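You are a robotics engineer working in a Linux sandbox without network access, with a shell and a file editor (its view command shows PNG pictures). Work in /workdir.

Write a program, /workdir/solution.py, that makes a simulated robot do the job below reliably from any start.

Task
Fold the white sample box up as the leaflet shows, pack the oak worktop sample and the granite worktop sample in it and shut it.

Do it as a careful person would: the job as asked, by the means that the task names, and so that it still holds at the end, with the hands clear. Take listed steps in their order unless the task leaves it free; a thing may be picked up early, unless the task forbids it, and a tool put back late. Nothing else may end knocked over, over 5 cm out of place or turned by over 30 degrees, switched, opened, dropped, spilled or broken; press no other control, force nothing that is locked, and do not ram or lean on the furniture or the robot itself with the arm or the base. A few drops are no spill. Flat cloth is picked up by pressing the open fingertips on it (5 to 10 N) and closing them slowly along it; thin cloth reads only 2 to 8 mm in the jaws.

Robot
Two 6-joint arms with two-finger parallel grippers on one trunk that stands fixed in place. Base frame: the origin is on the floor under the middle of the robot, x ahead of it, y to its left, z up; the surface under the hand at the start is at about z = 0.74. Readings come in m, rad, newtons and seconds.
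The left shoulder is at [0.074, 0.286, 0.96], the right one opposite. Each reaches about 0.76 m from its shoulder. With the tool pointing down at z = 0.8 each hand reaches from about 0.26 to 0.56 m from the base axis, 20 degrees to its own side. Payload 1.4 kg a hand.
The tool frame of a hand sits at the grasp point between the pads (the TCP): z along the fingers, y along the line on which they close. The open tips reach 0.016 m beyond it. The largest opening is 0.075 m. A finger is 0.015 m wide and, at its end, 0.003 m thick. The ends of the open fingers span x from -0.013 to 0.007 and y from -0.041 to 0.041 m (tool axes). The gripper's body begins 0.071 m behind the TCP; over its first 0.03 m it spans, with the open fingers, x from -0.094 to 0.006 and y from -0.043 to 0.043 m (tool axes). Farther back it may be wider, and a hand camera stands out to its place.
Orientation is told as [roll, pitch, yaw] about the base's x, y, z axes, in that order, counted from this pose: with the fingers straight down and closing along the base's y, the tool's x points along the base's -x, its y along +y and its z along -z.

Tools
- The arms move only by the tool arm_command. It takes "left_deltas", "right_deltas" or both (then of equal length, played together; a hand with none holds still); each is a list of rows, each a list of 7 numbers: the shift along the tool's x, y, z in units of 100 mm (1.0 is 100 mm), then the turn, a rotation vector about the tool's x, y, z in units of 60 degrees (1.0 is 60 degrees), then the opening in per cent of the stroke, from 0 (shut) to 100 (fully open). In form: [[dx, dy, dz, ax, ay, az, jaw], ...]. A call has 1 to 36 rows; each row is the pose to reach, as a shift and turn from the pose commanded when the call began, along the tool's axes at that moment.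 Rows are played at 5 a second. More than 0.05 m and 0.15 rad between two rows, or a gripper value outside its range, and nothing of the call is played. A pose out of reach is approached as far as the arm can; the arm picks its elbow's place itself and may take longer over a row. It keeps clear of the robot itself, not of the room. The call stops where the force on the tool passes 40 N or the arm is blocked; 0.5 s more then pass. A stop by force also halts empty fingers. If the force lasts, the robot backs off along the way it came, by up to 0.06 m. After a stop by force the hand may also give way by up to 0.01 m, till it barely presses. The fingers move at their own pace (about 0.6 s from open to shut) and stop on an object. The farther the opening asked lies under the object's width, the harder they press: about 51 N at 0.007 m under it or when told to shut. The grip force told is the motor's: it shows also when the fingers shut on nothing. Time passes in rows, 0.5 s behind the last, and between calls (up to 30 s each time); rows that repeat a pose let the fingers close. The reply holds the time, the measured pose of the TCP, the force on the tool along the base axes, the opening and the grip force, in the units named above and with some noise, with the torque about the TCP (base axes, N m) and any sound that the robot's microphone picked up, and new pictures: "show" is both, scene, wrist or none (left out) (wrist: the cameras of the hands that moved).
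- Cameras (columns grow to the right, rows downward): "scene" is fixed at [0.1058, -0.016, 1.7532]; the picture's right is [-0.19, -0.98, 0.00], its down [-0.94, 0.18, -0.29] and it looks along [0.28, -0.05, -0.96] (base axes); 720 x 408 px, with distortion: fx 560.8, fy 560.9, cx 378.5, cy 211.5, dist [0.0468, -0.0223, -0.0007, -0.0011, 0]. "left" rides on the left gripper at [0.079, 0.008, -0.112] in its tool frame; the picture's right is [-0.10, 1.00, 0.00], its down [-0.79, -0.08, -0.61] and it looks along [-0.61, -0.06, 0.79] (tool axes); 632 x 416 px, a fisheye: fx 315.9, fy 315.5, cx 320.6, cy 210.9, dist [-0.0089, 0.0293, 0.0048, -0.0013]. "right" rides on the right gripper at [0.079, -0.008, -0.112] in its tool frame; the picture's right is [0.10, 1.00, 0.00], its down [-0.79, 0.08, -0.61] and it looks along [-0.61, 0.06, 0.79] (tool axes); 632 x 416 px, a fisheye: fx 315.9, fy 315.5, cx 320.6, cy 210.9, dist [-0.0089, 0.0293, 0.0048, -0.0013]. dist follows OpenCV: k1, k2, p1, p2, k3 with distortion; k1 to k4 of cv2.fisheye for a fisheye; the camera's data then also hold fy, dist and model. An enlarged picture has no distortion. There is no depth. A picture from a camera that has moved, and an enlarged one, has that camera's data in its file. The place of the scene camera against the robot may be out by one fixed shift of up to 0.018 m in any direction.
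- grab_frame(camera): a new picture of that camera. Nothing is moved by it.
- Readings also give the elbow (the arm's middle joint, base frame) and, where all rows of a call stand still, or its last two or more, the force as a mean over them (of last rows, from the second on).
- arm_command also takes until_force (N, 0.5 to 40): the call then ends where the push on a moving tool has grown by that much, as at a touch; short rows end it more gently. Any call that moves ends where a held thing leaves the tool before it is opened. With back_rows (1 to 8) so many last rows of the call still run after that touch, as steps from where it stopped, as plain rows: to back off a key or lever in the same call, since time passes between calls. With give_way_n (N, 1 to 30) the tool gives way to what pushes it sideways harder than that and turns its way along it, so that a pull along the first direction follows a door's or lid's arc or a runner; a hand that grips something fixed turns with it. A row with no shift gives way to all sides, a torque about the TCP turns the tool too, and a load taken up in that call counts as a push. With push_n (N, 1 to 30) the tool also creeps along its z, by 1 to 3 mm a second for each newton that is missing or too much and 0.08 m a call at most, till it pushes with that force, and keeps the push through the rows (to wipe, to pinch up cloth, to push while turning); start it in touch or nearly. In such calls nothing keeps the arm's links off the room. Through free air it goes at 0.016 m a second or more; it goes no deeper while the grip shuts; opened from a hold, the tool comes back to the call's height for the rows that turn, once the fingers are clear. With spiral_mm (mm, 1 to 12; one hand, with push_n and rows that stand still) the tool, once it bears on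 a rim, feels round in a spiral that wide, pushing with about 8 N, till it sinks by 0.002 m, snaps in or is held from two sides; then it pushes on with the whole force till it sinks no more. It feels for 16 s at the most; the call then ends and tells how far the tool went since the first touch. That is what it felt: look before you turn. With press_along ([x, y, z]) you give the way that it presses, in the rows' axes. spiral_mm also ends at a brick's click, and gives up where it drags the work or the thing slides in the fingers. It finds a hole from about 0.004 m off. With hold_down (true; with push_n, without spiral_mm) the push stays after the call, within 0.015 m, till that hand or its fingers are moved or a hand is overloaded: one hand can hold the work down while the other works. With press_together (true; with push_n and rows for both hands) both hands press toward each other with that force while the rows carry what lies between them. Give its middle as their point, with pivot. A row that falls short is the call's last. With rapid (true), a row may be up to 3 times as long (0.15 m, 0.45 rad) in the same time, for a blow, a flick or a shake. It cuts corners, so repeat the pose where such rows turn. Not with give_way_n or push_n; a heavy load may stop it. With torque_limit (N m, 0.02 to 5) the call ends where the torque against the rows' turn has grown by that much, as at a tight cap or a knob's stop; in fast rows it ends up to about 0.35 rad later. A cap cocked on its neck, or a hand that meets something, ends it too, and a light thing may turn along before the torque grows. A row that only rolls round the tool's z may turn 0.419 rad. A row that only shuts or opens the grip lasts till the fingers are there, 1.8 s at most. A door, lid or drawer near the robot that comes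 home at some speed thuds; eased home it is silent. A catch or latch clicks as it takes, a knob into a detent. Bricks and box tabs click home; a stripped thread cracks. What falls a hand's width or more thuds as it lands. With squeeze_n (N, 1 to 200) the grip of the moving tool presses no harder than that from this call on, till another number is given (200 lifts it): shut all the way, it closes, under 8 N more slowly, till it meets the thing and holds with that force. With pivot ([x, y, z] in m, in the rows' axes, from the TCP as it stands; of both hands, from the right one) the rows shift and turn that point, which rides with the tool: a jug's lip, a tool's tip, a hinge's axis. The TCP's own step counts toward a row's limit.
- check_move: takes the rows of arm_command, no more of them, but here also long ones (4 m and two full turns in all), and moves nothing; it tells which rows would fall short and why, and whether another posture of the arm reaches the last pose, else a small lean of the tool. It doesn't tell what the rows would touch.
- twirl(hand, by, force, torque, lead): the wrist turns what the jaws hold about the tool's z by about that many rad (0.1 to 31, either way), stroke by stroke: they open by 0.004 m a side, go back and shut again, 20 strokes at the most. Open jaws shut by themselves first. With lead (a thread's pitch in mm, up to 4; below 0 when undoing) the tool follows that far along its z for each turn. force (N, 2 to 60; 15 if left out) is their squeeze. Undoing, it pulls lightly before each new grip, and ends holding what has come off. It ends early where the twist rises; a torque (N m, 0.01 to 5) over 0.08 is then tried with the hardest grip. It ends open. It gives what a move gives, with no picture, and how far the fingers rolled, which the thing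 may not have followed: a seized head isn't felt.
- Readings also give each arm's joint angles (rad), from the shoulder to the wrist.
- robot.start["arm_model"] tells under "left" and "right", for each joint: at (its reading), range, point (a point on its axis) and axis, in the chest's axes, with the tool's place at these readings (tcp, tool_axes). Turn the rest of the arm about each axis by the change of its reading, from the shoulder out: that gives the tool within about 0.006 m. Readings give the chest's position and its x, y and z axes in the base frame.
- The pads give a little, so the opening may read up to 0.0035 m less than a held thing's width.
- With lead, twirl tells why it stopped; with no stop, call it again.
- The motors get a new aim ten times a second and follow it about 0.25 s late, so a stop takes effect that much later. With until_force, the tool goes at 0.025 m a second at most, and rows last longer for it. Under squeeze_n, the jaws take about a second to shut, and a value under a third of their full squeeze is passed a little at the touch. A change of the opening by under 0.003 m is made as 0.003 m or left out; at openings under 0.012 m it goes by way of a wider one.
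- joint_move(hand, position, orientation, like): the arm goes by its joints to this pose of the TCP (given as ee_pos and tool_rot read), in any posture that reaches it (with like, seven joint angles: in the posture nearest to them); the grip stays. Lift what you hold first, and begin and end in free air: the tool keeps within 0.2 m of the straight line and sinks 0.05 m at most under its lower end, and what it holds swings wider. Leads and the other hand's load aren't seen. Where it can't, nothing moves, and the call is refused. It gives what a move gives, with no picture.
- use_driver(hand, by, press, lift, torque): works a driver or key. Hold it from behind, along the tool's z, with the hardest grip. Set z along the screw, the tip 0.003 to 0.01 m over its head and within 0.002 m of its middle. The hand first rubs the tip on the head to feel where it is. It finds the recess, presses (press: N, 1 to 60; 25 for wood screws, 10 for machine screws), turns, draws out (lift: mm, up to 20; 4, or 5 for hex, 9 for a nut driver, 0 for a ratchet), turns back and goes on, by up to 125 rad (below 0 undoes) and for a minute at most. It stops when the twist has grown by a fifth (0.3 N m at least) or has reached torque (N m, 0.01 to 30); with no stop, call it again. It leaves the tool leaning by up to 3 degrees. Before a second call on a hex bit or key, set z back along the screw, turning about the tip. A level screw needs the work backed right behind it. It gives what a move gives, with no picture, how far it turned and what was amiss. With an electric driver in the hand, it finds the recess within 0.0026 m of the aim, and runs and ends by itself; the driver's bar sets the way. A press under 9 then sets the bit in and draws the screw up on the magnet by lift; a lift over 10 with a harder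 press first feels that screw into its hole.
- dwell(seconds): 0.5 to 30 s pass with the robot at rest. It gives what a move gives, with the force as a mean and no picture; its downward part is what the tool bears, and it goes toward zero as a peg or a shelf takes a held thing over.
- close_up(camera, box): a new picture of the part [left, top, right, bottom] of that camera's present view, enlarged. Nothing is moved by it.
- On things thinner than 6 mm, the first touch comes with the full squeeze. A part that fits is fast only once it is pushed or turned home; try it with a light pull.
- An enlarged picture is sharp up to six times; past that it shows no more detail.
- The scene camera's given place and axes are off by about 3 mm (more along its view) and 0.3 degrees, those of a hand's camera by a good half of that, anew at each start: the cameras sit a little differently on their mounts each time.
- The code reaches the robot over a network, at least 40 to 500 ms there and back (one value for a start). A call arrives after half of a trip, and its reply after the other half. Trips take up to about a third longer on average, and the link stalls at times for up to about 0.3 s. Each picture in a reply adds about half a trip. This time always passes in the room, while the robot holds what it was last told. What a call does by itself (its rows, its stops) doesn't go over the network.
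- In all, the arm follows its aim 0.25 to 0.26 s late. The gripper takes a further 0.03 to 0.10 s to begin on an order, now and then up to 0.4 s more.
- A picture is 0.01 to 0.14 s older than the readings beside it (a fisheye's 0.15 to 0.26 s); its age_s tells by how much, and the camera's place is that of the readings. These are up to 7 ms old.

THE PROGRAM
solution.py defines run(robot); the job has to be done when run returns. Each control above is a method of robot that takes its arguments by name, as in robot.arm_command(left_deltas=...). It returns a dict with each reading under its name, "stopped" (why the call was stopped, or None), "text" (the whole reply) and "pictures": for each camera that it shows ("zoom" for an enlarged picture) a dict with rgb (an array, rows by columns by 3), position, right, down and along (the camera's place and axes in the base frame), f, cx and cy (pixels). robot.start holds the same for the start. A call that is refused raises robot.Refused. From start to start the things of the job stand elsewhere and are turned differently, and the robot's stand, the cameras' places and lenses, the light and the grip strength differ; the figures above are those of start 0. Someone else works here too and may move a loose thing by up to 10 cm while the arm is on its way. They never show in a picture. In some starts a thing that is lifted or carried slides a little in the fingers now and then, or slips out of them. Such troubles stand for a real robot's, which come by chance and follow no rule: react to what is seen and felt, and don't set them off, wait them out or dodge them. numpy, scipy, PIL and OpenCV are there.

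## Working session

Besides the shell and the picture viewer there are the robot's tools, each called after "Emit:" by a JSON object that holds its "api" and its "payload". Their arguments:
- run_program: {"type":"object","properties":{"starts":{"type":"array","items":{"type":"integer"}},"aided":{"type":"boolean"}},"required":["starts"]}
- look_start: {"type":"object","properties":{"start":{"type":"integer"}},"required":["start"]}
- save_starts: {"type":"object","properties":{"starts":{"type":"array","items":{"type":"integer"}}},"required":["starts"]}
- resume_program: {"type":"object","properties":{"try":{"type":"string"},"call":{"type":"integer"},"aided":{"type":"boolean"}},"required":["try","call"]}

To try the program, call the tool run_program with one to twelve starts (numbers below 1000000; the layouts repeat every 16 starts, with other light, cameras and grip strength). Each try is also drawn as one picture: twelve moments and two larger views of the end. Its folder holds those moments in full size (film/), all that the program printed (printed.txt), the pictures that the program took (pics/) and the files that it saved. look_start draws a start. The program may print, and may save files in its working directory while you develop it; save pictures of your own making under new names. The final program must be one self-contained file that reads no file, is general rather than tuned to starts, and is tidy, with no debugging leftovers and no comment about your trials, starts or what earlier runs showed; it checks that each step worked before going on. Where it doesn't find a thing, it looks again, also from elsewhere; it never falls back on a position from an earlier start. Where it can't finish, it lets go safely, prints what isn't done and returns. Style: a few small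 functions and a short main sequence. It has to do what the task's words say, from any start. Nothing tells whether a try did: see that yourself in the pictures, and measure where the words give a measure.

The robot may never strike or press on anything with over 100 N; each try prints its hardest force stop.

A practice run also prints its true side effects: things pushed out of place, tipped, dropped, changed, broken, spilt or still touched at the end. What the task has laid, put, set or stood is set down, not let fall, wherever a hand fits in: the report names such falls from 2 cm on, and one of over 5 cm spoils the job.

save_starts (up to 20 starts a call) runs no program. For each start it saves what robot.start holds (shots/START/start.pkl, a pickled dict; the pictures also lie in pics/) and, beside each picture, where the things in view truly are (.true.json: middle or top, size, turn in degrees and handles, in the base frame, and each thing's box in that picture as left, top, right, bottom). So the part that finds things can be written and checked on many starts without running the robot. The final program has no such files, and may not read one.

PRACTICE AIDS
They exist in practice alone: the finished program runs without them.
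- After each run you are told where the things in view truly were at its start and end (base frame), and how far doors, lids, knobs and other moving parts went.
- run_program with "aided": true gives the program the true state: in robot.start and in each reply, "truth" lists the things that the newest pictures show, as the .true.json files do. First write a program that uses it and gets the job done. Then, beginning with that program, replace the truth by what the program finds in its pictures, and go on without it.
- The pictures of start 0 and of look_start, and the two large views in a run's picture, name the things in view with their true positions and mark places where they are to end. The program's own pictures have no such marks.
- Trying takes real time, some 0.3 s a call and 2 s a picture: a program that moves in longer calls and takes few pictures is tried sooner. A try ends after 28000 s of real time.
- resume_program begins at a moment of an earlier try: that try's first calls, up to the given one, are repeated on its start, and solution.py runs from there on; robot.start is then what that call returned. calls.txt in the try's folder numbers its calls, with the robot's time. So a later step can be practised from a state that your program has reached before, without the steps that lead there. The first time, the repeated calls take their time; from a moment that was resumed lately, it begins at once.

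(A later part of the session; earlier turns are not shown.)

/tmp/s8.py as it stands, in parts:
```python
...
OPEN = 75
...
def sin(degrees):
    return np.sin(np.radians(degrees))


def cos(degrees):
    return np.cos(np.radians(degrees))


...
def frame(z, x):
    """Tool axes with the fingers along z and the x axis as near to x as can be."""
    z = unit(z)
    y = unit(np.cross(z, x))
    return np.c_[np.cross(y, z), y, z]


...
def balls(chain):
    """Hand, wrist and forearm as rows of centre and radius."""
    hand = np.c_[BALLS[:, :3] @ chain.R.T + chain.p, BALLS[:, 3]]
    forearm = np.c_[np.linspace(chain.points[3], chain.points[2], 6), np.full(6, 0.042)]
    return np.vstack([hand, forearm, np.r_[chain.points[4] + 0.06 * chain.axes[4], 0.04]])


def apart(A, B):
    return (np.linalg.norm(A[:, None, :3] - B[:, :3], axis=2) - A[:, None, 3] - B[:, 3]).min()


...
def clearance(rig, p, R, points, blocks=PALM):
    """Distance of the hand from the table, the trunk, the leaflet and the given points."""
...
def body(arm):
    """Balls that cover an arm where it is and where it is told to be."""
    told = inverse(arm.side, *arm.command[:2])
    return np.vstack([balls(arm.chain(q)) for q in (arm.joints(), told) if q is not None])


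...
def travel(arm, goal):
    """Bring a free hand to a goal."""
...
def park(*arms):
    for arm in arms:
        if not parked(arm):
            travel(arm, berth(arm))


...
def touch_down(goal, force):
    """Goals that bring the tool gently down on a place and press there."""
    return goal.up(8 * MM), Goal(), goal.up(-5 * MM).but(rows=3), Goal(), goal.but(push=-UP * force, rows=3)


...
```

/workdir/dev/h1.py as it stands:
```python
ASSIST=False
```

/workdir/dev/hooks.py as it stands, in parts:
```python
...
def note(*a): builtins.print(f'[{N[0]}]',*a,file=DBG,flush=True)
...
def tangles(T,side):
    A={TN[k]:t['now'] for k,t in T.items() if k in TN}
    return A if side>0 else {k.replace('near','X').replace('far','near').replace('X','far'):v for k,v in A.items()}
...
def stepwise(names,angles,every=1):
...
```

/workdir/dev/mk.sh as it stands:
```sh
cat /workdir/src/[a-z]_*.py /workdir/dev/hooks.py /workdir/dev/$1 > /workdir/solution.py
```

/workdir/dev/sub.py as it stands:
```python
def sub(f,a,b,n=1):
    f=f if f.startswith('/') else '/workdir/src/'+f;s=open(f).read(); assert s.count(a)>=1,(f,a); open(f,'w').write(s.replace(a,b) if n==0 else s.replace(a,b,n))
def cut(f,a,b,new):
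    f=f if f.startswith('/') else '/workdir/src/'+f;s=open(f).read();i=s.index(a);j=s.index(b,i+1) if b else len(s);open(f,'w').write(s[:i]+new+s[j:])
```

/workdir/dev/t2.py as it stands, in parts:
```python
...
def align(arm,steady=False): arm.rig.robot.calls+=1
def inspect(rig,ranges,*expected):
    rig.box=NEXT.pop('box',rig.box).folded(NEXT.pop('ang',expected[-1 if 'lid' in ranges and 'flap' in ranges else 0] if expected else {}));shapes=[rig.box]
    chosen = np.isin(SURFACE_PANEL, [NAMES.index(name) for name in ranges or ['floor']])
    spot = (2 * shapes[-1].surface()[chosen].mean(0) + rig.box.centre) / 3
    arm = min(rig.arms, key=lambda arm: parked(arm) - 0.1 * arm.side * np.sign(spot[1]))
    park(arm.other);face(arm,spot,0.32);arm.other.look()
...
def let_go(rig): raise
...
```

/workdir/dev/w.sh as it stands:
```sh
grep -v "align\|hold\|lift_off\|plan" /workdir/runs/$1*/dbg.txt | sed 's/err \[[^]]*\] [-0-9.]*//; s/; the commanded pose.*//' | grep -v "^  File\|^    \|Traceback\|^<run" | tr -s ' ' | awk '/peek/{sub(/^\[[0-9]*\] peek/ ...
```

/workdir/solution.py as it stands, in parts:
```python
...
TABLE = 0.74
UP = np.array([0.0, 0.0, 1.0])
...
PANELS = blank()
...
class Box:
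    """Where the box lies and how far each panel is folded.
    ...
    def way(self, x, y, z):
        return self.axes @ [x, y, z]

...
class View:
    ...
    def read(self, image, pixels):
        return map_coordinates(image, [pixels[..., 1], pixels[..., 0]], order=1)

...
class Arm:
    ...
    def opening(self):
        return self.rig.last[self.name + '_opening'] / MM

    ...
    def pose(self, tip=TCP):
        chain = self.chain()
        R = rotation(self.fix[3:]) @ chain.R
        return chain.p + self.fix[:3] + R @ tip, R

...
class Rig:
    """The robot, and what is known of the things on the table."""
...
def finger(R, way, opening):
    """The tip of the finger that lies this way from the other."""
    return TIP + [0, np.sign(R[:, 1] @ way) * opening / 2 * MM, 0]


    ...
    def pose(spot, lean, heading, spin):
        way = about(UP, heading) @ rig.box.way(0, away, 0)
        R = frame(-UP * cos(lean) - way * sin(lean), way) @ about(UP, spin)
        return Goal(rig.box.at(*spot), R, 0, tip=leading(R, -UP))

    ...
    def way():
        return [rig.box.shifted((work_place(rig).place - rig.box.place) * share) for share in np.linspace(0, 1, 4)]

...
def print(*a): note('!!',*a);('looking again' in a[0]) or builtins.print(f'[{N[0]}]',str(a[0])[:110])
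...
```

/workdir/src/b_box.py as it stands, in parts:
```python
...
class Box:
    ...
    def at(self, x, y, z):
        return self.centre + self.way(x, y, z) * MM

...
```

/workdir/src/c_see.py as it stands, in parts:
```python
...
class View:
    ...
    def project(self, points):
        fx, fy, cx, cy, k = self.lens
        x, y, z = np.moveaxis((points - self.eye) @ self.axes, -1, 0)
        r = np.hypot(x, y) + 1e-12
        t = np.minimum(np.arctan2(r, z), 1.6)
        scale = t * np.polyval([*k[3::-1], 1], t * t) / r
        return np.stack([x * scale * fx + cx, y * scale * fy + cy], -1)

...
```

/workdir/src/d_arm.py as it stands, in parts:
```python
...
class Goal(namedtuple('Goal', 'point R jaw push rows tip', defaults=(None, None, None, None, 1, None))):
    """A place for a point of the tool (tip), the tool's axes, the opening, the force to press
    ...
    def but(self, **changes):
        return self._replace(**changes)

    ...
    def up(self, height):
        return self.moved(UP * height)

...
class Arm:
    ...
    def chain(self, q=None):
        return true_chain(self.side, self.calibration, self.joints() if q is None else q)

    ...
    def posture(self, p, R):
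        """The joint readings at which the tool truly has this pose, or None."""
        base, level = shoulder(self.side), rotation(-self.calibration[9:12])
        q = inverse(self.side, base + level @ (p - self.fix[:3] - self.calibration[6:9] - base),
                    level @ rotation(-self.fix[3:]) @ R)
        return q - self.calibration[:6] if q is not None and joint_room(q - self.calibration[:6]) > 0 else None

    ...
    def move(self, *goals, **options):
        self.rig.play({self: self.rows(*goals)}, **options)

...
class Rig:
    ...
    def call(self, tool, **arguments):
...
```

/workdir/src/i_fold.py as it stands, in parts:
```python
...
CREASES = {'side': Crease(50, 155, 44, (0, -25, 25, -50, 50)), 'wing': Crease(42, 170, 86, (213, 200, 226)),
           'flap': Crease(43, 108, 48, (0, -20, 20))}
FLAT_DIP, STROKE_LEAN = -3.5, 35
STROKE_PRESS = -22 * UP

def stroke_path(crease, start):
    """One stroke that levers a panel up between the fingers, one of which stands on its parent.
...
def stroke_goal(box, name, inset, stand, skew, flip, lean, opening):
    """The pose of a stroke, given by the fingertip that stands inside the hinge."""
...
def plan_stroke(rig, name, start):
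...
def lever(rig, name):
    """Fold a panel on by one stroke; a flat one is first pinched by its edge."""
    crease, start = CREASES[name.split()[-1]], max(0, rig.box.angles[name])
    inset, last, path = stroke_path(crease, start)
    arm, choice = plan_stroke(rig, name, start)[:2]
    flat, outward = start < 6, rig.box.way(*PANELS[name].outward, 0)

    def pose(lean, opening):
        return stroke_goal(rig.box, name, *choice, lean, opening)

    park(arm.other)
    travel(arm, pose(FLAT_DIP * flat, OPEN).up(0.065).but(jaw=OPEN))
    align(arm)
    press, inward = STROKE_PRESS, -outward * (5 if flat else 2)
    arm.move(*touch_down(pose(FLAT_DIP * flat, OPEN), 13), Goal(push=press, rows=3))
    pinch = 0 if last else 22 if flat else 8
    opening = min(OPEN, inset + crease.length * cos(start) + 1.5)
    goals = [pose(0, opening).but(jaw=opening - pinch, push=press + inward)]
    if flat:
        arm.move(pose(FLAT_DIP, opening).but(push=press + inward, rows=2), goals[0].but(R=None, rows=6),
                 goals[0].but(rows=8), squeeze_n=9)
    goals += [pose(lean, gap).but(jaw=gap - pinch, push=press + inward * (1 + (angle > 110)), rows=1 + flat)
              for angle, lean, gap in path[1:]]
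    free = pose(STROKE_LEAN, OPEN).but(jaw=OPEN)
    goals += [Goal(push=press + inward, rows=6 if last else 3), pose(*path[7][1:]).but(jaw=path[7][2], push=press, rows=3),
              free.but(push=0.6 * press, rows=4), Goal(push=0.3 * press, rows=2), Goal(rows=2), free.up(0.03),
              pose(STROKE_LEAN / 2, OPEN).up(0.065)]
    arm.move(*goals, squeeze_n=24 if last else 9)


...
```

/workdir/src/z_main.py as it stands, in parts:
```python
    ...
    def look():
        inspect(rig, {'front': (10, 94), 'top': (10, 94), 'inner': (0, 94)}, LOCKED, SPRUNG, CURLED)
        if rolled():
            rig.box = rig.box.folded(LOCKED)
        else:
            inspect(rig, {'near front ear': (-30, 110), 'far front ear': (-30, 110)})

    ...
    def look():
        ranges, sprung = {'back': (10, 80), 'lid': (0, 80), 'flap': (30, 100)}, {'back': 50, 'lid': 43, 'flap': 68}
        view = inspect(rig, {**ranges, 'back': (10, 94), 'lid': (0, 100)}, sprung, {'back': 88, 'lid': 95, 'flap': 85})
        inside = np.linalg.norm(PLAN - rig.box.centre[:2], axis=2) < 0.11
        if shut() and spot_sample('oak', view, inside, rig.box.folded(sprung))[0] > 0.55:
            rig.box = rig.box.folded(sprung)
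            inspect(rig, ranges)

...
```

```bash
cd /workdir/dev; cat > fl.py <<'E'
import sys,pickle,re
exec(open('/workdir/solution.py').read().split('# ---- development hooks')[0])
np.set_printoptions(precision=1,suppress=True,linewidth=200)
class R: pass
def load(log,n):
    arms,d,box,last=pickle.loads(log[n]);r=R();r.start=last;rig=Rig(r);vars(rig).update(d);rig.box=box and Box(*box[0],box[1])
    for a,v in zip(rig.arms,arms): vars(a).update({k:globals()[x[1]](*x[2]) if isinstance(x,tuple) and len(x)==3 and isinstance(x[0],str) else x for k,x in v.items()})
    return rig
if __name__=='__main__':
  for run in sys.argv[1:]:
    log=pickle.load(open(f'/workdir/runs/{run}/log.pkl','rb'));dbg=open(f'/workdir/runs/{run}/dbg.txt').read()
    print('==',run)
    for m in re.finditer(r'\[(\d+)\] see (ns|fs|nw|fw|flap)=(-?\d+)/(-?\d+)',dbg):
        n=int(m[1]);name=dict(ns='near side',fs='far side',nw='near wing',fw='far wing',flap='flap')[m[2]]
        if load(log,n-1).box.angles[name]>=6: continue
        out=[]
        for k in range(n-11,n):
            rig=load(log,k)
            for a in rig.arms:
                if a.aim is not None and a.aim.push is not None and a.aim.push[2]<-20:
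                    B=rig.box;p,Rm=a.pose();o=a.opening();w=B.way(*PANELS[name].outward,0);h=PANELS[name].hinge
                    t=[p+Rm@finger(Rm,s*w,o) for s in (-1,1)];F=np.array(rig.last[a.name+'_force'])
                    out.append(f"{a.name[0]} in({(t[0]-B.centre)@w*1e3-h:.0f},{(t[0][2]-TABLE)*1e3:.1f}) out({(t[1]-B.centre)@w*1e3-h:.0f},{(t[1][2]-TABLE)*1e3:.1f}) o{o:.0f} g{rig.last[a.name+'_grasp_force']:.0f} F{F@w:.0f},{F[2]:.0f} sk{np.degrees(np.arcsin(Rm[:,2]@np.cross(w,UP))):.0f}")
        print(n,m[2],m[4],' | '.join(out))
E
python fl.py 132_start0 132_start1 132_start15 132_start2 132_start14
```

```text
== 132_start0
66 fs 0 r in(-18,72.8) out(57,68.9) o75 g0 F-9,0 sk-1 | r in(-17,-0.3) out(58,-4.9) o74 g0 F-5,18 sk-0
75 fs 0 r in(-13,68.6) out(62,65.1) o75 g0 F-3,-0 sk-0 | r in(-15,-1.0) out(59,-5.2) o74 g0 F-2,18 sk-0
84 fs 0 r in(-14,68.9) out(61,65.5) o75 g0 F-5,-1 sk-0 | r in(-15,0.3) out(59,-4.1) o74 g0 F-1,18 sk0
93 fs 0 r in(-13,69.5) out(62,66.1) o75 g0 F-3,0 sk-0 | r in(-16,0.2) out(58,-4.2) o74 g0 F-5,18 sk0
105 fs 0 r in(-14,71.9) out(61,68.5) o75 g0 F1,0 sk-0 | r in(-15,0.6) out(59,-3.9) o74 g0 F-1,19 sk1
114 fs 0 r in(-12,71.4) out(63,68.0) o74 g0 F-2,0 sk-0 | r in(-16,0.8) out(58,-3.7) o74 g0 F-2,19 sk1
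123 fs 0 r in(-14,68.8) out(61,65.5) o75 g0 F-0,2 sk-0 | r in(-16,1.4) out(58,-3.1) o74 g0 F-1,19 sk0
132 fs 0 r in(-14,70.8) out(61,67.5) o75 g0 F-5,1 sk-20 | r in(-17,0.9) out(57,-2.1) o74 g0 F-4,19 sk-19
141 fs 0 r in(-14,73.1) out(61,69.7) o75 g0 F-0,2 sk-30 | r in(-19,0.1) out(56,-2.5) o74 g0 F2,18 sk-29
150 fs 0 r in(-13,71.4) out(61,68.3) o75 g0 F-0,2 sk-30 | r in(-17,0.2) out(57,-2.1) o74 g0 F1,14 sk-29
159 fs 0 r in(-16,72.4) out(59,69.0) o75 g0 F-1,1 sk-30 | r in(-18,0.5) out(57,-2.0) o74 g0 F-2,18 sk-29
171 fs 0 
183 fs 0 
195 fs 0 
== 132_start1
63 ns 19 l in(-15,74.0) out(60,69.7) o75 g0 F2,0 sk-20 | l in(-9,1.1) out(65,-0.2) o74 g0 F-2,18 sk-19
127 fs 0 r in(-13,73.0) out(61,69.8) o75 g0 F-11,0 sk-20 | r in(-17,0.0) out(57,-3.4) o74 g0 F-2,19 sk-19
136 fs 0 r in(-15,72.9) out(59,69.0) o74 g0 F-5,0 sk-20 | r in(-17,-0.4) out(56,-3.7) o74 g0 F3,17 sk-19
145 fs 0 r in(-15,73.4) out(59,69.6) o74 g0 F-5,0 sk-19 | r in(-19,0.1) out(54,-3.4) o74 g0 F-1,19 sk-18
161 fs 0 r in(-14,72.7) out(61,69.3) o75 g0 F-1,1 sk-20 | r in(-17,-0.3) out(57,-3.6) o74 g0 F0,20 sk-19
177 fs 3 r in(-15,72.2) out(59,68.6) o74 g0 F-4,0 sk-20 | r in(-18,0.1) out(56,-3.5) o74 g0 F-8,19 sk-18
186 fs 4 r in(-15,71.6) out(60,67.8) o75 g0 F-5,-0 sk-10 | r in(-17,0.1) out(57,-3.9) o74 g0 F-2,20 sk-9
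195 fs 10 r in(-17,74.1) out(58,70.1) o75 g0 F-4,0 sk-20 | r in(-18,-0.2) out(56,-3.5) o74 g0 F-6,20 sk-18
376 nw 0 l in(-21,70.4) out(54,65.8) o75 g0 F-0,1 sk-20 | l in(-15,-1.6) out(60,-3.9) o75 g2 F-2,15 sk-19
385 nw 22 l in(-24,71.6) out(51,66.6) o75 g0 F1,2 sk-19 | l in(-13,-1.6) out(62,-3.3) o75 g0 F-0,16 sk-19
464 fw 25 l in(-22,71.7) out(52,68.5) o74 g0 F-8,-0 sk0 | l in(-23,0.9) out(51,-3.1) o74 g0 F-2,19 sk-0
488 flap 15 l in(-21,72.4) out(54,68.1) o75 g0 F0,1 sk1 | l in(-18,0.9) out(56,-1.1) o74 g0 F-2,18 sk-0
== 132_start15
57 ns 18 l in(-15,71.7) out(60,67.4) o75 g0 F-0,0 sk-10 | l in(-11,1.0) out(64,-0.5) o75 g0 F-2,19 sk-9
318 nw 0 l in(-20,66.1) out(54,62.3) o74 g0 F-1,0 sk-0 | l in(-17,0.4) out(58,-2.3) o75 g1 F-0,16 sk0
327 nw 0 l in(-24,70.6) out(51,66.1) o75 g0 F0,1 sk-1 | l in(-17,0.6) out(58,-2.3) o75 g0 F-0,17 sk0
336 nw 4 l in(-24,70.8) out(51,66.0) o75 g0 F-1,1 sk-1 | l in(-18,0.9) out(57,-2.3) o75 g0 F-0,17 sk1
345 nw 28 l in(-25,69.6) out(50,64.7) o75 g0 F-2,0 sk-1 | l in(-18,0.4) out(57,-2.5) o75 g0 F1,16 sk0
377 fw 0 l in(-23,70.2) out(52,66.1) o75 g0 F-1,0 sk0 | l in(-23,1.5) out(52,-2.7) o74 g0 F-4,21 sk-1
386 fw 2 l in(-24,69.4) out(51,65.3) o75 g0 F1,-0 sk-0 | l in(-24,2.0) out(50,-2.4) o74 g0 F-2,19 sk-1
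402 fw 20 l in(-22,70.0) out(53,66.1) o74 g0 F1,-0 sk0 | l in(-22,1.2) out(52,-2.8) o74 g0 F-6,19 sk-1
426 flap 24 l in(-21,70.1) out(54,65.8) o75 g0 F-1,2 sk0 | l in(-19,1.1) out(56,-0.8) o75 g0 F-1,18 sk-0
== 132_start2
57 ns 17 l in(-13,70.9) out(62,66.6) o75 g0 F1,0 sk-10 | l in(-7,0.6) out(68,-0.4) o74 g0 F-1,20 sk-10
140 fs 0 r in(-20,73.1) out(55,69.1) o75 g0 F-5,0 sk-20 | r in(-18,2.8) out(56,-0.2) o74 g0 F-13,22 sk-18
149 fs 0 r in(-21,70.6) out(54,66.3) o75 g0 F-3,1 sk-20 | r in(-16,3.4) out(58,0.6) o74 g0 F-7,21 sk-18
158 fs 0 r in(-20,73.4) out(55,69.7) o75 g0 F-4,1 sk-20 | r in(-16,3.5) out(58,0.8) o74 g0 F-12,22 sk-18
174 fs 6 r in(-20,71.9) out(55,68.0) o74 g0 F-4,1 sk-20 | r in(-19,2.7) out(55,-0.1) o74 g0 F-8,21 sk-18
== 132_start14
57 ns 19 l in(-13,70.2) out(61,66.3) o75 g0 F0,-0 sk-10 | l in(-11,1.7) out(64,0.1) o75 g0 F-2,20 sk-10
128 fs 11 r in(-14,71.7) out(61,68.4) o75 g0 F-5,0 sk-20 | r in(-16,1.1) out(58,-1.6) o74 g0 F-4,19 sk-18
303 nw 23 l in(-24,72.2) out(51,67.7) o75 g0 F0,2 sk-10 | l in(-11,-0.6) out(64,-2.5) o75 g1 F-0,18 sk-9
357 fw 27 l in(-22,68.0) out(52,63.5) o75 g0 F-1,1 sk0 | l in(-25,1.5) out(49,-3.1) o74 g0 F-6,21 sk-2
381 flap 28 l in(-18,69.2) out(57,64.9) o75 g0 F0,1 sk-0 | l in(-18,1.8) out(56,-0.0) o75 g0 F-0,20 sk-1
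```

```bash
cd /workdir/dev; python - <<'E'
s=open('fl.py').read()
s=s.replace("""                if a.aim is not None and a.aim.push is not None and a.aim.push[2]<-20:""","""                if a.rig.last[a.name+'_force'][2]>9:""")
open('fl.py','w').write(s)
E
python fl.py 132_start0 132_start1 132_start15 132_start2 132_start14 132_start10 132_start4| sed 's/ sk[-0-9]*//'
```

```text
== 132_start0
66 fs 0 r in(-17,-0.3) out(58,-4.9) o74 g0 F-5,18 | r in(-16,-3.6) out(46,-4.4) o62 g8 F7,18 sk-1
75 fs 0 r in(-15,-1.0) out(59,-5.2) o74 g0 F-2,18 | r in(-15,-4.1) out(47,-4.8) o62 g9 F8,18 sk-1
84 fs 0 r in(-15,0.3) out(59,-4.1) o74 g0 F-1,18 | r in(-13,-3.2) out(46,-3.6) o59 g6 F9,18 sk-0
93 fs 0 r in(-16,0.2) out(58,-4.2) o74 g0 F-5,18 | r in(-18,-2.7) out(45,-3.5) o63 g9 F8,17 sk-0
105 fs 0 r in(-15,0.6) out(59,-3.9) o74 g0 F-1,19 | r in(-16,-2.3) out(45,-3.0) o62 g6 F9,17 sk-0
114 fs 0 r in(-16,0.8) out(58,-3.7) o74 g0 F-2,19 | r in(-13,-2.2) out(45,-2.9) o58 g7 F9,17 sk-0
123 fs 0 r in(-16,1.4) out(58,-3.1) o74 g0 F-1,19 | r in(-16,-1.6) out(45,-2.5) o61 g9 F8,16 sk-0
132 fs 0 r in(-17,0.9) out(57,-2.1) o74 g0 F-4,19 | r in(-24,-0.9) out(41,-2.8) o66 g7 F6,18 sk-19
141 fs 0 r in(-19,0.1) out(56,-2.5) o74 g0 F2,18 | r in(-26,-0.5) out(39,-2.5) o65 g10 F7,16 sk-28
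150 fs 0 r in(-17,0.2) out(57,-2.1) o74 g0 F1,14 | r in(-23,-0.8) out(44,-1.7) o67 g6 F8,17 sk-28
159 fs 0 r in(-18,0.5) out(57,-2.0) o74 g0 F-2,18 | r in(-22,-0.6) out(43,-1.4) o64 g9 F7,16 sk-28
171 fs 0 
183 fs 0 
195 fs 0 
== 132_start1
63 ns 19 l in(-9,1.1) out(65,-0.2) o74 g0 F-2,18 | l in(-13,0.8) out(51,0.8) o63 g9 F5,22 sk-18
127 fs 0 r in(-17,0.0) out(57,-3.4) o74 g0 F-2,19 | r in(-21,-1.5) out(43,-2.5) o64 g6 F9,18 sk-20
136 fs 0 r in(-17,-0.4) out(56,-3.7) o74 g0 F3,17 | r in(-11,-2.1) out(42,-2.4) o52 g10 F6,19 sk-20
145 fs 0 r in(-19,0.1) out(54,-3.4) o74 g0 F-1,19 | r in(-25,-1.5) out(41,-2.8) o66 g8 F8,19 sk-19
161 fs 0 r in(-17,-0.3) out(57,-3.6) o74 g0 F0,20 | r in(-5,-1.9) out(42,-1.5) o47 g13 F7,18 sk-20
177 fs 3 r in(-18,0.1) out(56,-3.5) o74 g0 F-8,19 | r in(-18,-1.7) out(42,-2.5) o61 g14 F8,19 sk-20
186 fs 4 r in(-17,0.1) out(57,-3.9) o74 g0 F-2,20 | r in(-20,-2.4) out(44,-3.1) o63 g6 F7,18 sk-10
195 fs 10 r in(-18,-0.2) out(56,-3.5) o74 g0 F-6,20 | r in(-22,-1.4) out(42,-2.4) o64 g6 F7,18 sk-20
376 nw 0 l in(-15,-1.6) out(60,-3.9) o75 g2 F-2,15 | l in(-17,0.1) out(38,0.2) o56 g9 F5,18 sk-19
385 nw 22 l in(-13,-1.6) out(62,-3.3) o75 g0 F-0,16 | l in(-18,0.1) out(39,0.1) o57 g9 F6,20 sk-19
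464 fw 25 l in(-23,0.9) out(51,-3.1) o74 g0 F-2,19 | l in(-23,-1.7) out(38,-2.3) o60 g6 F8,19 sk1
488 flap 15 l in(-18,0.9) out(56,-1.1) o74 g0 F-2,18 | l in(-19,0.9) out(42,1.0) o62 g11 F5,20 sk-1
== 132_start15
57 ns 18 l in(-11,1.0) out(64,-0.5) o75 g0 F-2,19 | l in(-14,0.6) out(50,0.6) o64 g10 F6,22 sk-9
318 nw 0 l in(-17,0.4) out(58,-2.3) o75 g1 F-0,16 | l in(-19,0.8) out(42,1.4) o61 g10 F6,21 sk1
327 nw 0 l in(-17,0.6) out(58,-2.3) o75 g0 F-0,17 | l in(-20,1.2) out(42,1.7) o62 g9 F6,20 sk0
336 nw 4 l in(-18,0.9) out(57,-2.3) o75 g0 F-0,17 | l in(-20,1.0) out(42,1.0) o62 g12 F6,20 sk1
345 nw 28 l in(-18,0.4) out(57,-2.5) o75 g0 F1,16 | l in(-20,0.8) out(42,1.3) o62 g8 F6,21 sk0
377 fw 0 l in(-23,1.5) out(52,-2.7) o74 g0 F-4,21 | l in(-23,-1.2) out(37,-1.7) o60 g7 F7,19 sk-0
386 fw 2 l in(-24,2.0) out(50,-2.4) o74 g0 F-2,19 | l in(-23,-1.1) out(38,-1.7) o61 g7 F7,20 sk-0
402 fw 20 l in(-22,1.2) out(52,-2.8) o74 g0 F-6,19 | l in(-24,-1.6) out(38,-2.3) o62 g5 F7,19 sk-0
426 flap 24 l in(-19,1.1) out(56,-0.8) o75 g0 F-1,18 | l in(-19,1.2) out(43,0.8) o62 g8 F6,20 sk-1
== 132_start2
57 ns 17 l in(-7,0.6) out(68,-0.4) o74 g0 F-1,20 | l in(-7,0.7) out(53,1.9) o60 g13 F6,22 sk-9
140 fs 0 r in(-18,2.8) out(56,-0.2) o74 g0 F-13,22 | r in(-15,1.0) out(45,1.0) o60 g9 F5,20 sk-19
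149 fs 0 r in(-16,3.4) out(58,0.6) o74 g0 F-7,21 | r in(-17,1.2) out(46,1.3) o63 g6 F4,21 sk-19
158 fs 0 r in(-16,3.5) out(58,0.8) o74 g0 F-12,22 | r in(-16,1.5) out(45,1.3) o62 g14 F4,20 sk-19
174 fs 6 r in(-19,2.7) out(55,-0.1) o74 g0 F-8,21 | r in(-18,0.7) out(45,0.4) o64 g7 F4,21 sk-19
== 132_start14
57 ns 19 l in(-11,1.7) out(64,0.1) o75 g0 F-2,20 | l in(-9,1.4) out(50,1.6) o59 g11 F6,22 sk-9
128 fs 11 r in(-16,1.1) out(58,-1.6) o74 g0 F-4,19 | r in(-15,-1.0) out(44,-0.6) o59 g14 F8,20 sk-19
303 nw 23 l in(-11,-0.6) out(64,-2.5) o75 g1 F-0,18 | l in(-16,1.1) out(40,1.6) o56 g10 F5,22 sk-9
357 fw 27 l in(-25,1.5) out(49,-3.1) o74 g0 F-6,21 | l in(-26,-1.6) out(37,-2.5) o63 g10 F7,20 sk-1
381 flap 28 l in(-18,1.8) out(56,-0.0) o75 g0 F-0,20 | l in(-19,2.0) out(44,1.8) o63 g7 F6,21 sk-1
== 132_start10
57 ns 6 r in(-5,-0.8) out(70,-1.3) o75 g0 F-3,17 | r in(-5,0.9) out(49,2.2) o54 g12 F6,21 sk29
66 ns 19 r in(-4,-0.5) out(70,-0.8) o75 g0 F-0,18 | r in(-9,1.1) out(48,2.0) o57 g11 F6,20 sk29
147 fs 2 r in(-15,0.5) out(59,-3.1) o74 g0 F-6,20 | r in(-15,-1.8) out(46,-1.9) o61 g8 F5,18 sk-9
156 fs 11 r in(-16,0.3) out(58,-3.5) o74 g0 F-6,19 | r in(-17,-1.9) out(46,-2.6) o64 g10 F6,20 sk-9
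345 nw 26 l in(-19,0.3) out(56,-3.1) o75 g0 F3,20 | l in(-20,0.6) out(41,0.0) o61 g10 F8,21 sk1
377 fw 0 l in(-23,2.7) out(51,-1.0) o74 g0 F-6,19 | l in(-21,0.6) out(39,0.6) o61 g8 F6,21 sk0
393 fw 4 l in(-24,2.3) out(50,-1.4) o74 g0 F-9,20 | l in(-21,0.2) out(39,0.4) o60 g11 F7,21 sk-0
402 fw 22 l in(-23,2.1) out(51,-1.5) o74 g0 F-5,19 | l in(-21,0.9) out(40,1.3) o61 g14 F3,20 sk0
440 flap 22 l in(-17,2.4) out(57,0.5) o75 g0 F-1,20 | l in(-18,2.1) out(43,2.0) o61 g10 F6,22 sk-1
== 132_start4
53 fs 6 l in(-13,1.2) out(62,-1.0) o75 g0 F-2,19 | l in(-13,1.2) out(49,1.1) o62 g12 F6,21 sk-0
145 ns 18 l in(-8,2.3) out(66,0.7) o74 g0 F-5,19 | l in(-9,2.0) out(52,2.2) o60 g11 F7,23 sk-8
380 nw 4 l in(-12,0.9) out(62,-0.5) o74 g0 F-3,22 | l in(-14,1.7) out(42,2.7) o56 g10 F7,24 sk1
389 nw 23 l in(-16,1.4) out(58,-0.2) o74 g0 F-3,19 | l in(-17,1.5) out(43,1.8) o60 g7 F7,23 sk1
437 fw 4 l in(-25,3.0) out(49,-1.3) o74 g0 F-5,20 | l in(-23,0.3) out(39,0.0) o62 g10 F7,21 sk0
446 fw 22 l in(-28,4.2) out(45,-0.7) o74 g0 F-5,20 | l in(-26,0.5) out(38,-0.5) o64 g6 F6,21 sk-0
470 flap 23 l in(-18,2.4) out(57,0.4) o75 g0 F-4,22 | l in(-19,2.5) out(44,2.5) o63 g7 F6,21 sk-1
```

```bash
cd /workdir/dev; cat > h2.py <<'E'
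FROM=('132_start0',56);WATCH=();ASSIST=False
stepwise(['lever'],['far side'],1)
def main(rig):
    try: lever(rig,'far side')
    except Setback as e: print(str(e));let_go(rig)
E
sh mk.sh h2.py
```

```text
(no output)
```

Emit:
{"api": "resume_program", "payload": {"try": "132_start0", "call": 56, "aided": true}}

```text
start 0: the program ran to its end; ended at 173 s after 35 calls; force stops 0; side effects: none; picture: runs/133_start0/film.png
truly, at the start (base frame, m): white sample box middle [0.377, -0.12, 0.741], turned 13.0 degrees; oak worktop sample middle [0.419, 0.227, 0.75], turned -45.0 degrees; white sample box inside top [0.376, -0.118, 0.743], turned 13.0 degrees; granite worktop sample middle [0.349, -0.433, 0.75], turned 15.0 degrees; white sample box left lid wing middle [0.233, 0.052, 0.741], turned to 0.0 degrees (shut 90.0, open 0.0); white sample box lid middle [0.332, 0.072, 0.741], turned to 0.0 degrees (shut 90.0, open 0.0); white sample box lid flap middle [0.311, 0.161, 0.741], turned to 0.0 degrees (shut 90.0, open 0.0); white sample box left back ear middle [0.246, -0.047, 0.741], turned to 0.0 degrees (shut 90.0, open 0.0); white sample box back wall middle [0.354, -0.021, 0.741], turned to -0.0 degrees (shut 90.0, open 0.0); white sample box left front ear middle [0.292, -0.245, 0.741], turned to -0.0 degrees (shut 90.0, open 0.0); white sample box right lid wing middle [0.429, 0.098, 0.741], turned to 0.0 degrees (shut 90.0, open 0.0); white sample box wall top middle [0.406, -0.246, 0.741], turned to -0.0 degrees (shut 90.0, open 0.0); white sample box front wall middle [0.4, -0.219, 0.741], turned to -0.0 degrees (shut 90.0, open 0.0); white sample box inner wall middle [0.412, -0.272, 0.741], turned to 0.0 degrees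 (shut 90.0, open 0.0); white sample box left side middle [0.268, -0.145, 0.741], turned to 0.0 degrees (shut 90.0, open 0.0); white sample box right back ear middle [0.462, 0.004, 0.741], turned to 0.0 degrees (shut 90.0, open 0.0)
truly, at the end (base frame, m): white sample box middle [0.365, -0.123, 0.742], turned 13.0 degrees; oak worktop sample middle [0.419, 0.227, 0.75], turned -45.0 degrees; white sample box inside top [0.364, -0.121, 0.743], turned 13.0 degrees; granite worktop sample middle [0.349, -0.433, 0.75], turned 15.0 degrees; white sample box right side middle [0.473, -0.098, 0.742], turned to 0.1 degrees (shut 90.0, open 0.0); white sample box right front ear middle [0.496, -0.197, 0.742], turned to 0.1 degrees (shut 90.0, open 0.0); white sample box right back ear middle [0.45, 0.0, 0.742], turned to 0.1 degrees (shut 90.0, open 0.0); white sample box front wall middle [0.388, -0.222, 0.742], turned to 0.0 degrees (shut 90.0, open 0.0); white sample box back wall middle [0.342, -0.024, 0.742], turned to 0.0 degrees (shut 90.0, open 0.0); white sample box wall top middle [0.394, -0.249, 0.742], turned to -0.0 degrees (shut 90.0, open 0.0); white sample box inner wall middle [0.4, -0.275, 0.742], turned to -0.0 degrees (shut 90.0, open 0.0); white sample box left side middle [0.256, -0.148, 0.742], turned to 0.1 degrees (shut 90.0, open 0.0); leaflet middle [0.637, 0.009, 0.873], turned -88.0 degrees; white sample box right lid wing middle [0.417, 0.095, 0.742], turned to 0.0 degrees (shut 90.0, open 0.0); white sample box lid middle [0.32, 0.069, 0.742], turned to -0.0 degrees (shut 90.0, open 0.0); white sample box left front ear middle [0.28, -0.248, 0.742], turned to 0.1 degrees (shut 90.0, open 0.0)
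truly, parts that move: white sample box left lid wing turns from 90 (shut) to 0 (open) degrees: 0 at the start, 0 to 0 on the way, 0 at the end; white sample box lid turns from 90 (shut) to 0 (open) degrees: 0 at the start, -0.2 to 0 on the way, -0 at the end; white sample box lid flap turns from 90 (shut) to 0 (open) degrees: 0 at the start, 0 to 0 on the way, 0 at the end; white sample box left back ear turns from 90 (shut) to 0 (open) degrees: 0 at the start, 0 to 0.3 on the way, 0.3 at the end; white sample box back wall turns from 90 (shut) to 0 (open) degrees: -0 at the start, -0 to 0.1 on the way, 0 at the end; white sample box left front ear turns from 90 (shut) to 0 (open) degrees: -0 at the start, -0 to 0.1 on the way, 0.1 at the end; white sample box right lid wing turns from 90 (shut) to 0 (open) degrees: 0 at the start, 0 to 0 on the way, 0 at the end; white sample box wall top turns from 90 (shut) to 0 (open) degrees: -0 at the start, -0 to -0 on the way, -0 at the end
[88] stopped in row 2 (right hand): the arm was blocked (hand on something outside); the commanded pose is now the
```

```bash
cd /workdir; cat runs/133_start0/dbg.txt | cut -c1-220
```

```text
[61] r 0 [69 -2 13] [144  -2   8] o75 g0 [-3 -2  3] fs=0.0 [ 377 -120] 13.0
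[63] r 1 [71 -1 13] [146  -1   9] o75 g0 [-6 -4  1] fs=0.0 [ 377 -120] 13.0
[65] r 2 [73  0  3] [147   0  -1] o75 g0 [-1  0  4] fs=0.0 [ 377 -120] 13.0
[67] r 3 [72 -1  3] [147  -1  -1] o75 g0 [-5 -2  2] fs=0.0 [ 377 -120] 13.0
[69] r 4 [73  2  1] [147   2  -3] o75 g0 [-3 -2  9] fs=0.0 [ 377 -120] 13.0
[71] r 5 [73  2 -1] [147   1  -5] o74 g0 [-2 -1 18] fs=0.0 [ 377 -120] 13.0
[73] r 0 [67  3 -4] [141   2  -7] o74 g0 [ 9  2 18] fs=0.1 [ 376 -120] 13.0
[75] r 1 [74  2 -3] [134   2  -8] o60 g12 [ 2  0 19] fs=0.1 [ 380 -120] 13.0
[77] r 2 [72  3 -4] [132   2  -4] o60 g11 [ 8  1 19] fs=4.4 [ 379 -120] 13.0
[79] r 0 [73  3 -3] [133   2  -3] o60 g11 [ 5  0 17] fs=4.4 [ 379 -120] 14.0
[81] r 1 [66  3 -4] [125   3  -1] o59 g7 [ 9  2 18] fs=9.2 [ 374 -122] 14.0
[83] r 2 [66  2 -5] [112   2   1] o46 g0 [ 7  2 19] fs=0.1 [ 371 -122] 14.0
[85] r 3 [65  3 -5] [110   3   4] o46 g0 [ 7  2 18] fs=0.1 [ 371 -122] 14.0
[87] r 4 [63  3 -5] [104   3   6] o42 g0 [ 7  1 18] fs=0.1 [ 371 -123] 14.0
[88] STOP stopped in row 2 (right hand): the arm was blocked (hand on something outside); the comman ['move', 'play', 'play']
[88] !! stopped in row 2 (right hand): the arm was blocked (hand on something outside); the commanded pose is now the measured one
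[91] real 44
```

```bash
cd /workdir/dev; cat > /tmp/p.py <<'E'
exec(open('sub.py').read())
sub('i_fold.py',"FLAT_DIP, STROKE_LEAN = -3.5, 35\n","FLAT_DIP, STROKE_LEAN, STROKE_SQUEEZE = -3.5, 35, 14\n")
sub('i_fold.py',"goals[0].but(rows=8), squeeze_n=9)","goals[0].but(rows=8), squeeze_n=STROKE_SQUEEZE)")
sub('i_fold.py',"squeeze_n=24 if last else 9)","squeeze_n=24 if last else STROKE_SQUEEZE if flat else 9)")
E
python /tmp/p.py; cat > h2.py <<'E'
FROM=('132_start0',56);WATCH=('lever',);ASSIST=False
def main(rig):
    for name in ('far side','far wing','flap'):
        try: lever(rig,name)
        except Setback as e: print(str(e));let_go(rig)
        inspect(rig,{name:(0,60)})
E
sh mk.sh h2.py
```

```text
(no output)
```

Emit:
{"api": "resume_program", "payload": {"try": "132_start0", "call": 56, "aided": true}}

```text
start 0: the program ran to its end; ended at 256 s after 38 calls; force stops 0; side effects: none; picture: runs/134_start0/film.png
truly, at the start (base frame, m): white sample box middle [0.377, -0.12, 0.741], turned 13.0 degrees; oak worktop sample middle [0.419, 0.227, 0.75], turned -45.0 degrees; white sample box inside top [0.376, -0.118, 0.743], turned 13.0 degrees; granite worktop sample middle [0.349, -0.433, 0.75], turned 15.0 degrees; white sample box left lid wing middle [0.233, 0.052, 0.741], turned to 0.0 degrees (shut 90.0, open 0.0); white sample box lid middle [0.332, 0.072, 0.741], turned to 0.0 degrees (shut 90.0, open 0.0); white sample box lid flap middle [0.311, 0.161, 0.741], turned to 0.0 degrees (shut 90.0, open 0.0); white sample box left back ear middle [0.246, -0.047, 0.741], turned to 0.0 degrees (shut 90.0, open 0.0); white sample box back wall middle [0.354, -0.021, 0.741], turned to -0.0 degrees (shut 90.0, open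 0.0); white sample box left front ear middle [0.292, -0.245, 0.741], turned to -0.0 degrees (shut 90.0, open 0.0); white sample box right lid wing middle [0.429, 0.098, 0.741], turned to 0.0 degrees (shut 90.0, open 0.0); white sample box wall top middle [0.406, -0.246, 0.741], turned to -0.0 degrees (shut 90.0, open 0.0); white sample box front wall middle [0.4, -0.219, 0.741], turned to -0.0 degrees (shut 90.0, open 0.0); white sample box inner wall middle [0.412, -0.272, 0.741], turned to 0.0 degrees (shut 90.0, open 0.0); white sample box left side middle [0.268, -0.145, 0.741], turned to 0.0 degrees (shut 90.0, open 0.0); white sample box right back ear middle [0.462, 0.004, 0.741], turned to 0.0 degrees (shut 90.0, open 0.0)
truly, at the end (base frame, m): white sample box middle [0.368, -0.125, 0.742], turned 14.0 degrees; oak worktop sample middle [0.419, 0.227, 0.75], turned -45.0 degrees; white sample box inside top [0.368, -0.123, 0.743], turned 14.0 degrees; granite worktop sample middle [0.349, -0.433, 0.75], turned 15.0 degrees; white sample box lid middle [0.319, 0.066, 0.742], turned to 0.0 degrees (shut 90.0, open 0.0); white sample box left lid wing middle [0.221, 0.044, 0.742], turned to 0.3 degrees (shut 90.0, open 0.0); white sample box lid flap middle [0.297, 0.154, 0.748], turned to 19.2 degrees (shut 90.0, open 0.0); white sample box back wall middle [0.343, -0.027, 0.742], turned to -0.0 degrees (shut 90.0, open 0.0); white sample box left back ear middle [0.236, -0.055, 0.742], turned to 0.3 degrees (shut 90.0, open 0.0); white sample box right lid wing middle [0.415, 0.094, 0.747], turned to 16.6 degrees (shut 90.0, open 0.0); white sample box left front ear middle [0.286, -0.252, 0.742], turned to 0.0 degrees (shut 90.0, open 0.0); white sample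 box right back ear middle [0.451, 0.0, 0.742], turned to 0.1 degrees (shut 90.0, open 0.0); white sample box inner wall middle [0.407, -0.277, 0.742], turned to -0.0 degrees (shut 90.0, open 0.0); white sample box wall top middle [0.4, -0.25, 0.742], turned to -0.0 degrees (shut 90.0, open 0.0); white sample box front wall middle [0.393, -0.223, 0.742], turned to 0.2 degrees (shut 90.0, open 0.0); white sample box left side middle [0.261, -0.152, 0.742], turned to 0.2 degrees (shut 90.0, open 0.0)
truly, parts that move: white sample box left lid wing turns from 90 (shut) to 0 (open) degrees: 0 at the start, 0 to 0.3 on the way, 0.3 at the end; white sample box lid turns from 90 (shut) to 0 (open) degrees: 0 at the start, -0.1 to 0.1 on the way, 0 at the end; white sample box lid flap turns from 90 (shut) to 0 (open) degrees: 0 at the start, 0 to 19.2 on the way, 19.2 at the end; white sample box left back ear turns from 90 (shut) to 0 (open) degrees: 0 at the start, 0 to 0.3 on the way, 0.3 at the end; white sample box back wall turns from 90 (shut) to 0 (open) degrees: -0 at the start, -0.1 to 0.1 on the way, -0 at the end; white sample box left front ear turns from 90 (shut) to 0 (open) degrees: -0 at the start, -0 to -0 on the way, 0 at the end; white sample box right lid wing turns from 90 (shut) to 0 (open) degrees: 0 at the start, 0 to 16.6 on the way, 16.6 at the end; white sample box wall top turns from 90 (shut) to 0 (open) degrees: -0 at the start, -0 to -0 on the way, -0 at the end
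```

```bash
cd /workdir; sh dev/w.sh 134
```

```text
[60] lever r [69. 1.4 -0.5] aim [70.4 0. 3. ] F [-1.1 0.3 18.2] o 74.5 
[62] lever r [66.3 2.2 -3.9] aim [70.4 0. 3. ] F [ 8.1 1.2 18.7] o 63.9 fs=3.7
[65] lever r [71.2 -0.7 68.6] aim [70.4 0. 68. ] F [-3.6 -2.2 -0.5] o 74.5 fs=0.1
[69] see fs=0/0 moved [-6.2 -5.1 0.9] 0.99 0.96
[73] lever l [ 59.6 216.2 1. ] aim [ 58.1 213. 3. ] F [-4.1 1.8 18. ] o 74.5 
[75] lever l [ 53.3 215.1 -0.5] aim [ 58.1 213. 3. ] F [ 5.2 -0.9 18.7] o 63.2 fw=3.0
[78] lever l [ 58.9 212.6 67.9] aim [ 58.1 213. 68. ] F [-2.9 4.7 0.3] o 74.8 fw=16.6
[82] see fw=17/17 moved [0.9 0.4 0.2] 0.99 0.95
[85] lever l [ 20.1 249.9 0.9] aim [ 20. 245.7 3. ] F [ 0. -4.9 18.2] o 74.1 
[87] lever l [ 18.6 248. 0.4] aim [ 20. 245.7 3. ] F [-0.4 4.4 20.2] o 59.5 flap=4.5
[90] lever l [ 19.9 247.7 67.5] aim [ 20. 245.7 68. ] F [ 3.2 -3. -0.9] o 74.8 flap=19.2
[94] see flap=17/19 moved [ 0.1 -3.2 -0.1] 1.00 0.95
[94] real 74
```

```bash
cd /workdir/dev; sed -i 's/STROKE_SQUEEZE = -3.5, 35, 14/STROKE_SQUEEZE = -3.5, 35, 9/' ../src/i_fold.py; cat > h2.py <<'E'
FROM=('132_start0',56);WATCH=();ASSIST=False
def main(rig):
    global park
    name='far side';L=rig.arms[0];B=rig.box;crease=CREASES['side']
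    inset,last,path=stroke_path(crease,0);arm,choice=plan_stroke(rig,name,0)[:2];outward=B.way(1,0,0)
    park(L)
    pose=lambda lean,opening: stroke_goal(rig.box,name,*choice,lean,opening)
    travel(arm,pose(FLAT_DIP,OPEN).up(0.065).but(jaw=OPEN));align(arm)
    w=B.way(0,-1,0);R=frame(w*sin(30)-UP*cos(30),-w)
    travel(L,Goal(B.at(105,150,22),R,OPEN))
    pics=[]
    def shot(tag):
        o=arm.opening();La=rig.last;p,Rm=arm.pose();B=rig.box
        P=[B.axes.T@(p+Rm@finger(Rm,s*outward,o)-B.centre)*1e3 for s in (-1,1)];F=B.axes.T@La[arm.name+'_force'];g=La[arm.name+'_grasp_force']
        if not pics:
            v=L.look();shot.c=v.project(B.at(105,0,15)[None])[0]
        c=shot.c;r=rig.call('close_up',camera='left',box=[int(c[0]-70),int(c[1]-32),int(c[0]+70),int(c[1]+32)])
        pics.append(r['pictures']['zoom']['rgb'])
        rig.call('grab_frame',camera='scene');A=tangles(TRUTH[0],B.lid_side)
        note(tag,*(p.round(1) for p in P),f'o{o:.0f} g{g:.0f}',F.round().astype(int),A.get(name),(np.array(TRUTH[0]['box']['centre'][:2])*1e3).astype(int))
    press,inward=STROKE_PRESS,-outward*5
    arm.move(*touch_down(pose(FLAT_DIP,OPEN),13),Goal(push=press,rows=3));shot('down')
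    opening=inset+51.5;g0=pose(0,opening).but(jaw=opening-22,push=press+inward)
    arm.move(pose(FLAT_DIP,opening).but(push=press+inward,rows=2),g0.but(R=None,rows=6),squeeze_n=9);shot('pinch')
    arm.move(g0.but(rows=8));shot('level')
    try:
      for lean in (2.5,5,7.5,10,12.5):
        gap=np.interp(lean,[r[1] for r in path],[r[2] for r in path])
        arm.move(pose(lean,gap).but(jaw=gap-22,push=press+inward,rows=2));shot(lean)
    except Setback as e: print(str(e))
    H=[cv2.resize(p,(700,320)) for p in pics]+[np.zeros((320,700,3),np.uint8)]*8
    cv2.imwrite('zoom.png',np.vstack([np.hstack(H[k:k+2]) for k in range(0,8,2)])[...,::-1])
E
sh mk.sh h2.py
```

```text
(no output)
```

Emit:
{"api": "resume_program", "payload": {"try": "132_start0", "call": 56, "aided": true}}

```text
start 0: the program ran to its end; ended at 139 s after 5 calls; force stops 0; side effects: none; picture: runs/135_start0/film.png
truly, at the start (base frame, m): white sample box middle [0.377, -0.12, 0.741], turned 13.0 degrees; oak worktop sample middle [0.419, 0.227, 0.75], turned -45.0 degrees; white sample box inside top [0.376, -0.118, 0.743], turned 13.0 degrees; granite worktop sample middle [0.349, -0.433, 0.75], turned 15.0 degrees; white sample box left lid wing middle [0.233, 0.052, 0.741], turned to 0.0 degrees (shut 90.0, open 0.0); white sample box lid middle [0.332, 0.072, 0.741], turned to 0.0 degrees (shut 90.0, open 0.0); white sample box lid flap middle [0.311, 0.161, 0.741], turned to 0.0 degrees (shut 90.0, open 0.0); white sample box left back ear middle [0.246, -0.047, 0.741], turned to 0.0 degrees (shut 90.0, open 0.0); white sample box back wall middle [0.354, -0.021, 0.741], turned to -0.0 degrees (shut 90.0, open 0.0); white sample box left front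 ear middle [0.292, -0.245, 0.741], turned to -0.0 degrees (shut 90.0, open 0.0); white sample box right lid wing middle [0.429, 0.098, 0.741], turned to 0.0 degrees (shut 90.0, open 0.0); white sample box wall top middle [0.406, -0.246, 0.741], turned to -0.0 degrees (shut 90.0, open 0.0); white sample box front wall middle [0.4, -0.219, 0.741], turned to -0.0 degrees (shut 90.0, open 0.0); white sample box inner wall middle [0.412, -0.272, 0.741], turned to 0.0 degrees (shut 90.0, open 0.0); white sample box left side middle [0.268, -0.145, 0.741], turned to 0.0 degrees (shut 90.0, open 0.0); white sample box right back ear middle [0.462, 0.004, 0.741], turned to 0.0 degrees (shut 90.0, open 0.0)
truly, at the end (base frame, m): white sample box middle [0.377, -0.12, 0.741], turned 13.0 degrees; oak worktop sample middle [0.419, 0.227, 0.75], turned -45.0 degrees; white sample box inside top [0.376, -0.118, 0.743], turned 13.0 degrees; granite worktop sample middle [0.349, -0.433, 0.75], turned 15.0 degrees; white sample box right side middle [0.485, -0.095, 0.741], turned to 0.0 degrees (shut 90.0, open 0.0); white sample box right lid wing middle [0.429, 0.098, 0.741], turned to 0.0 degrees (shut 90.0, open 0.0); white sample box right back ear middle [0.462, 0.004, 0.741], turned to 0.0 degrees (shut 90.0, open 0.0); white sample box right front ear middle [0.508, -0.194, 0.741], turned to -0.0 degrees (shut 90.0, open 0.0); white sample box lid middle [0.332, 0.072, 0.741], turned to 0.0 degrees (shut 90.0, open 0.0); white sample box back wall middle [0.354, -0.021, 0.741], turned to -0.0 degrees (shut 90.0, open 0.0); white sample box front wall middle [0.4, -0.219, 0.741], turned to -0.0 degrees (shut 90.0, open 0.0); white sample box wall top middle [0.406, -0.246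, 0.741], turned to -0.0 degrees (shut 90.0, open 0.0); white sample box lid flap middle [0.311, 0.161, 0.741], turned to 0.0 degrees (shut 90.0, open 0.0); white sample box inner wall middle [0.412, -0.272, 0.741], turned to 0.0 degrees (shut 90.0, open 0.0); leaflet middle [0.637, 0.009, 0.873], turned -88.0 degrees; white sample box left lid wing middle [0.233, 0.052, 0.741], turned to 0.0 degrees (shut 90.0, open 0.0)
truly, parts that move: white sample box left lid wing turns from 90 (shut) to 0 (open) degrees: 0 at the start, 0 to 0 on the way, 0 at the end; white sample box lid turns from 90 (shut) to 0 (open) degrees: 0 at the start, 0 to 0 on the way, 0 at the end; white sample box lid flap turns from 90 (shut) to 0 (open) degrees: 0 at the start, 0 to 0 on the way, 0 at the end; white sample box left back ear turns from 90 (shut) to 0 (open) degrees: 0 at the start, 0 to 0 on the way, 0 at the end; white sample box back wall turns from 90 (shut) to 0 (open) degrees: -0 at the start, -0 to -0 on the way, -0 at the end; white sample box left front ear turns from 90 (shut) to 0 (open) degrees: -0 at the start, -0 to -0 on the way, -0 at the end; white sample box right lid wing turns from 90 (shut) to 0 (open) degrees: 0 at the start, 0 to 0 on the way, 0 at the end; white sample box wall top turns from 90 (shut) to 0 (open) degrees: -0 at the start, -0 to -0 on the way, -0 at the end
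[61] END a pose is out of reach
```

```bash
cd /workdir; cat runs/135*/dbg.txt | cut -c1-200
```

```text
[61] ['right hand out of reach, approached as far as the arm can: row 11 (row 11: the arm would meet the other arm; short by 0.006 m and 0.017 rad)']
[61] !! END a pose is out of reach
[61] ['move', 'play', 'play']
[61] real 6
```

View /workdir/runs/135_start0/zoom.png

```text
The path /workdir/runs/135_start0/zoom.png does not exist. Please provide a valid path.
```

```bash
cd /workdir/dev; sed -i 's/R=frame(w\*sin(30)-UP\*cos(30),-w)/R=frame(w*sin(40)-UP*cos(40),-w)/; s/B.at(105,150,22)/B.at(105,170,25)/; s/c\[0\]-70/c[0]-60/; s/c\[0\]+70/c[0]+60/; s/c\[1\]-32/c[1]-27/; s/c\[1\]+32/c[1]+27/' h2.py; sh mk.sh h2.py; python - <<'E'
import sys;sys.argv=['x']
exec(open('fl.py').read())
log=pickle.load(open('/workdir/runs/135_start0/log.pkl','rb'));rig=load(log,60);L,Rr=rig.arms;B=rig.box
print([a.pose()[0] for a in rig.arms]);w=B.way(0,-1,0)
for lean in (30,40,50):
  for y in (150,180,210):
    R=frame(w*sin(lean)-UP*cos(lean),-w);q=L.posture(B.at(105,y,25),R)
    print(lean,y,q is not None and round(apart(balls(L.chain(q)),body(Rr))*1e3), round(clearance(rig,B.at(105,y,25),R,[])*1e3))
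E
tail -6 ../runs/135_start0/calls.txt
```

```text
[array([0.4, 0. , 0.8]), array([ 0.5, -0.1,  0.8])]
30 150 -8 60
30 180 20 60
30 210 49 60
40 150 12 35
40 180 40 35
40 210 69 35
50 150 33 10
50 180 61 10
50 210 90 10
56 125.4 s grab_frame
57 128.3 s arm_command
58 132.2 s arm_command
59 132.3 s grab_frame
60 136.0 s arm_command
61 138.8 s arm_command
```

```bash
cd /workdir/dev; sed -i 's/B.at(105,170,25)/B.at(105,190,25)/' h2.py; sh mk.sh h2.py
```

```text
(no output)
```

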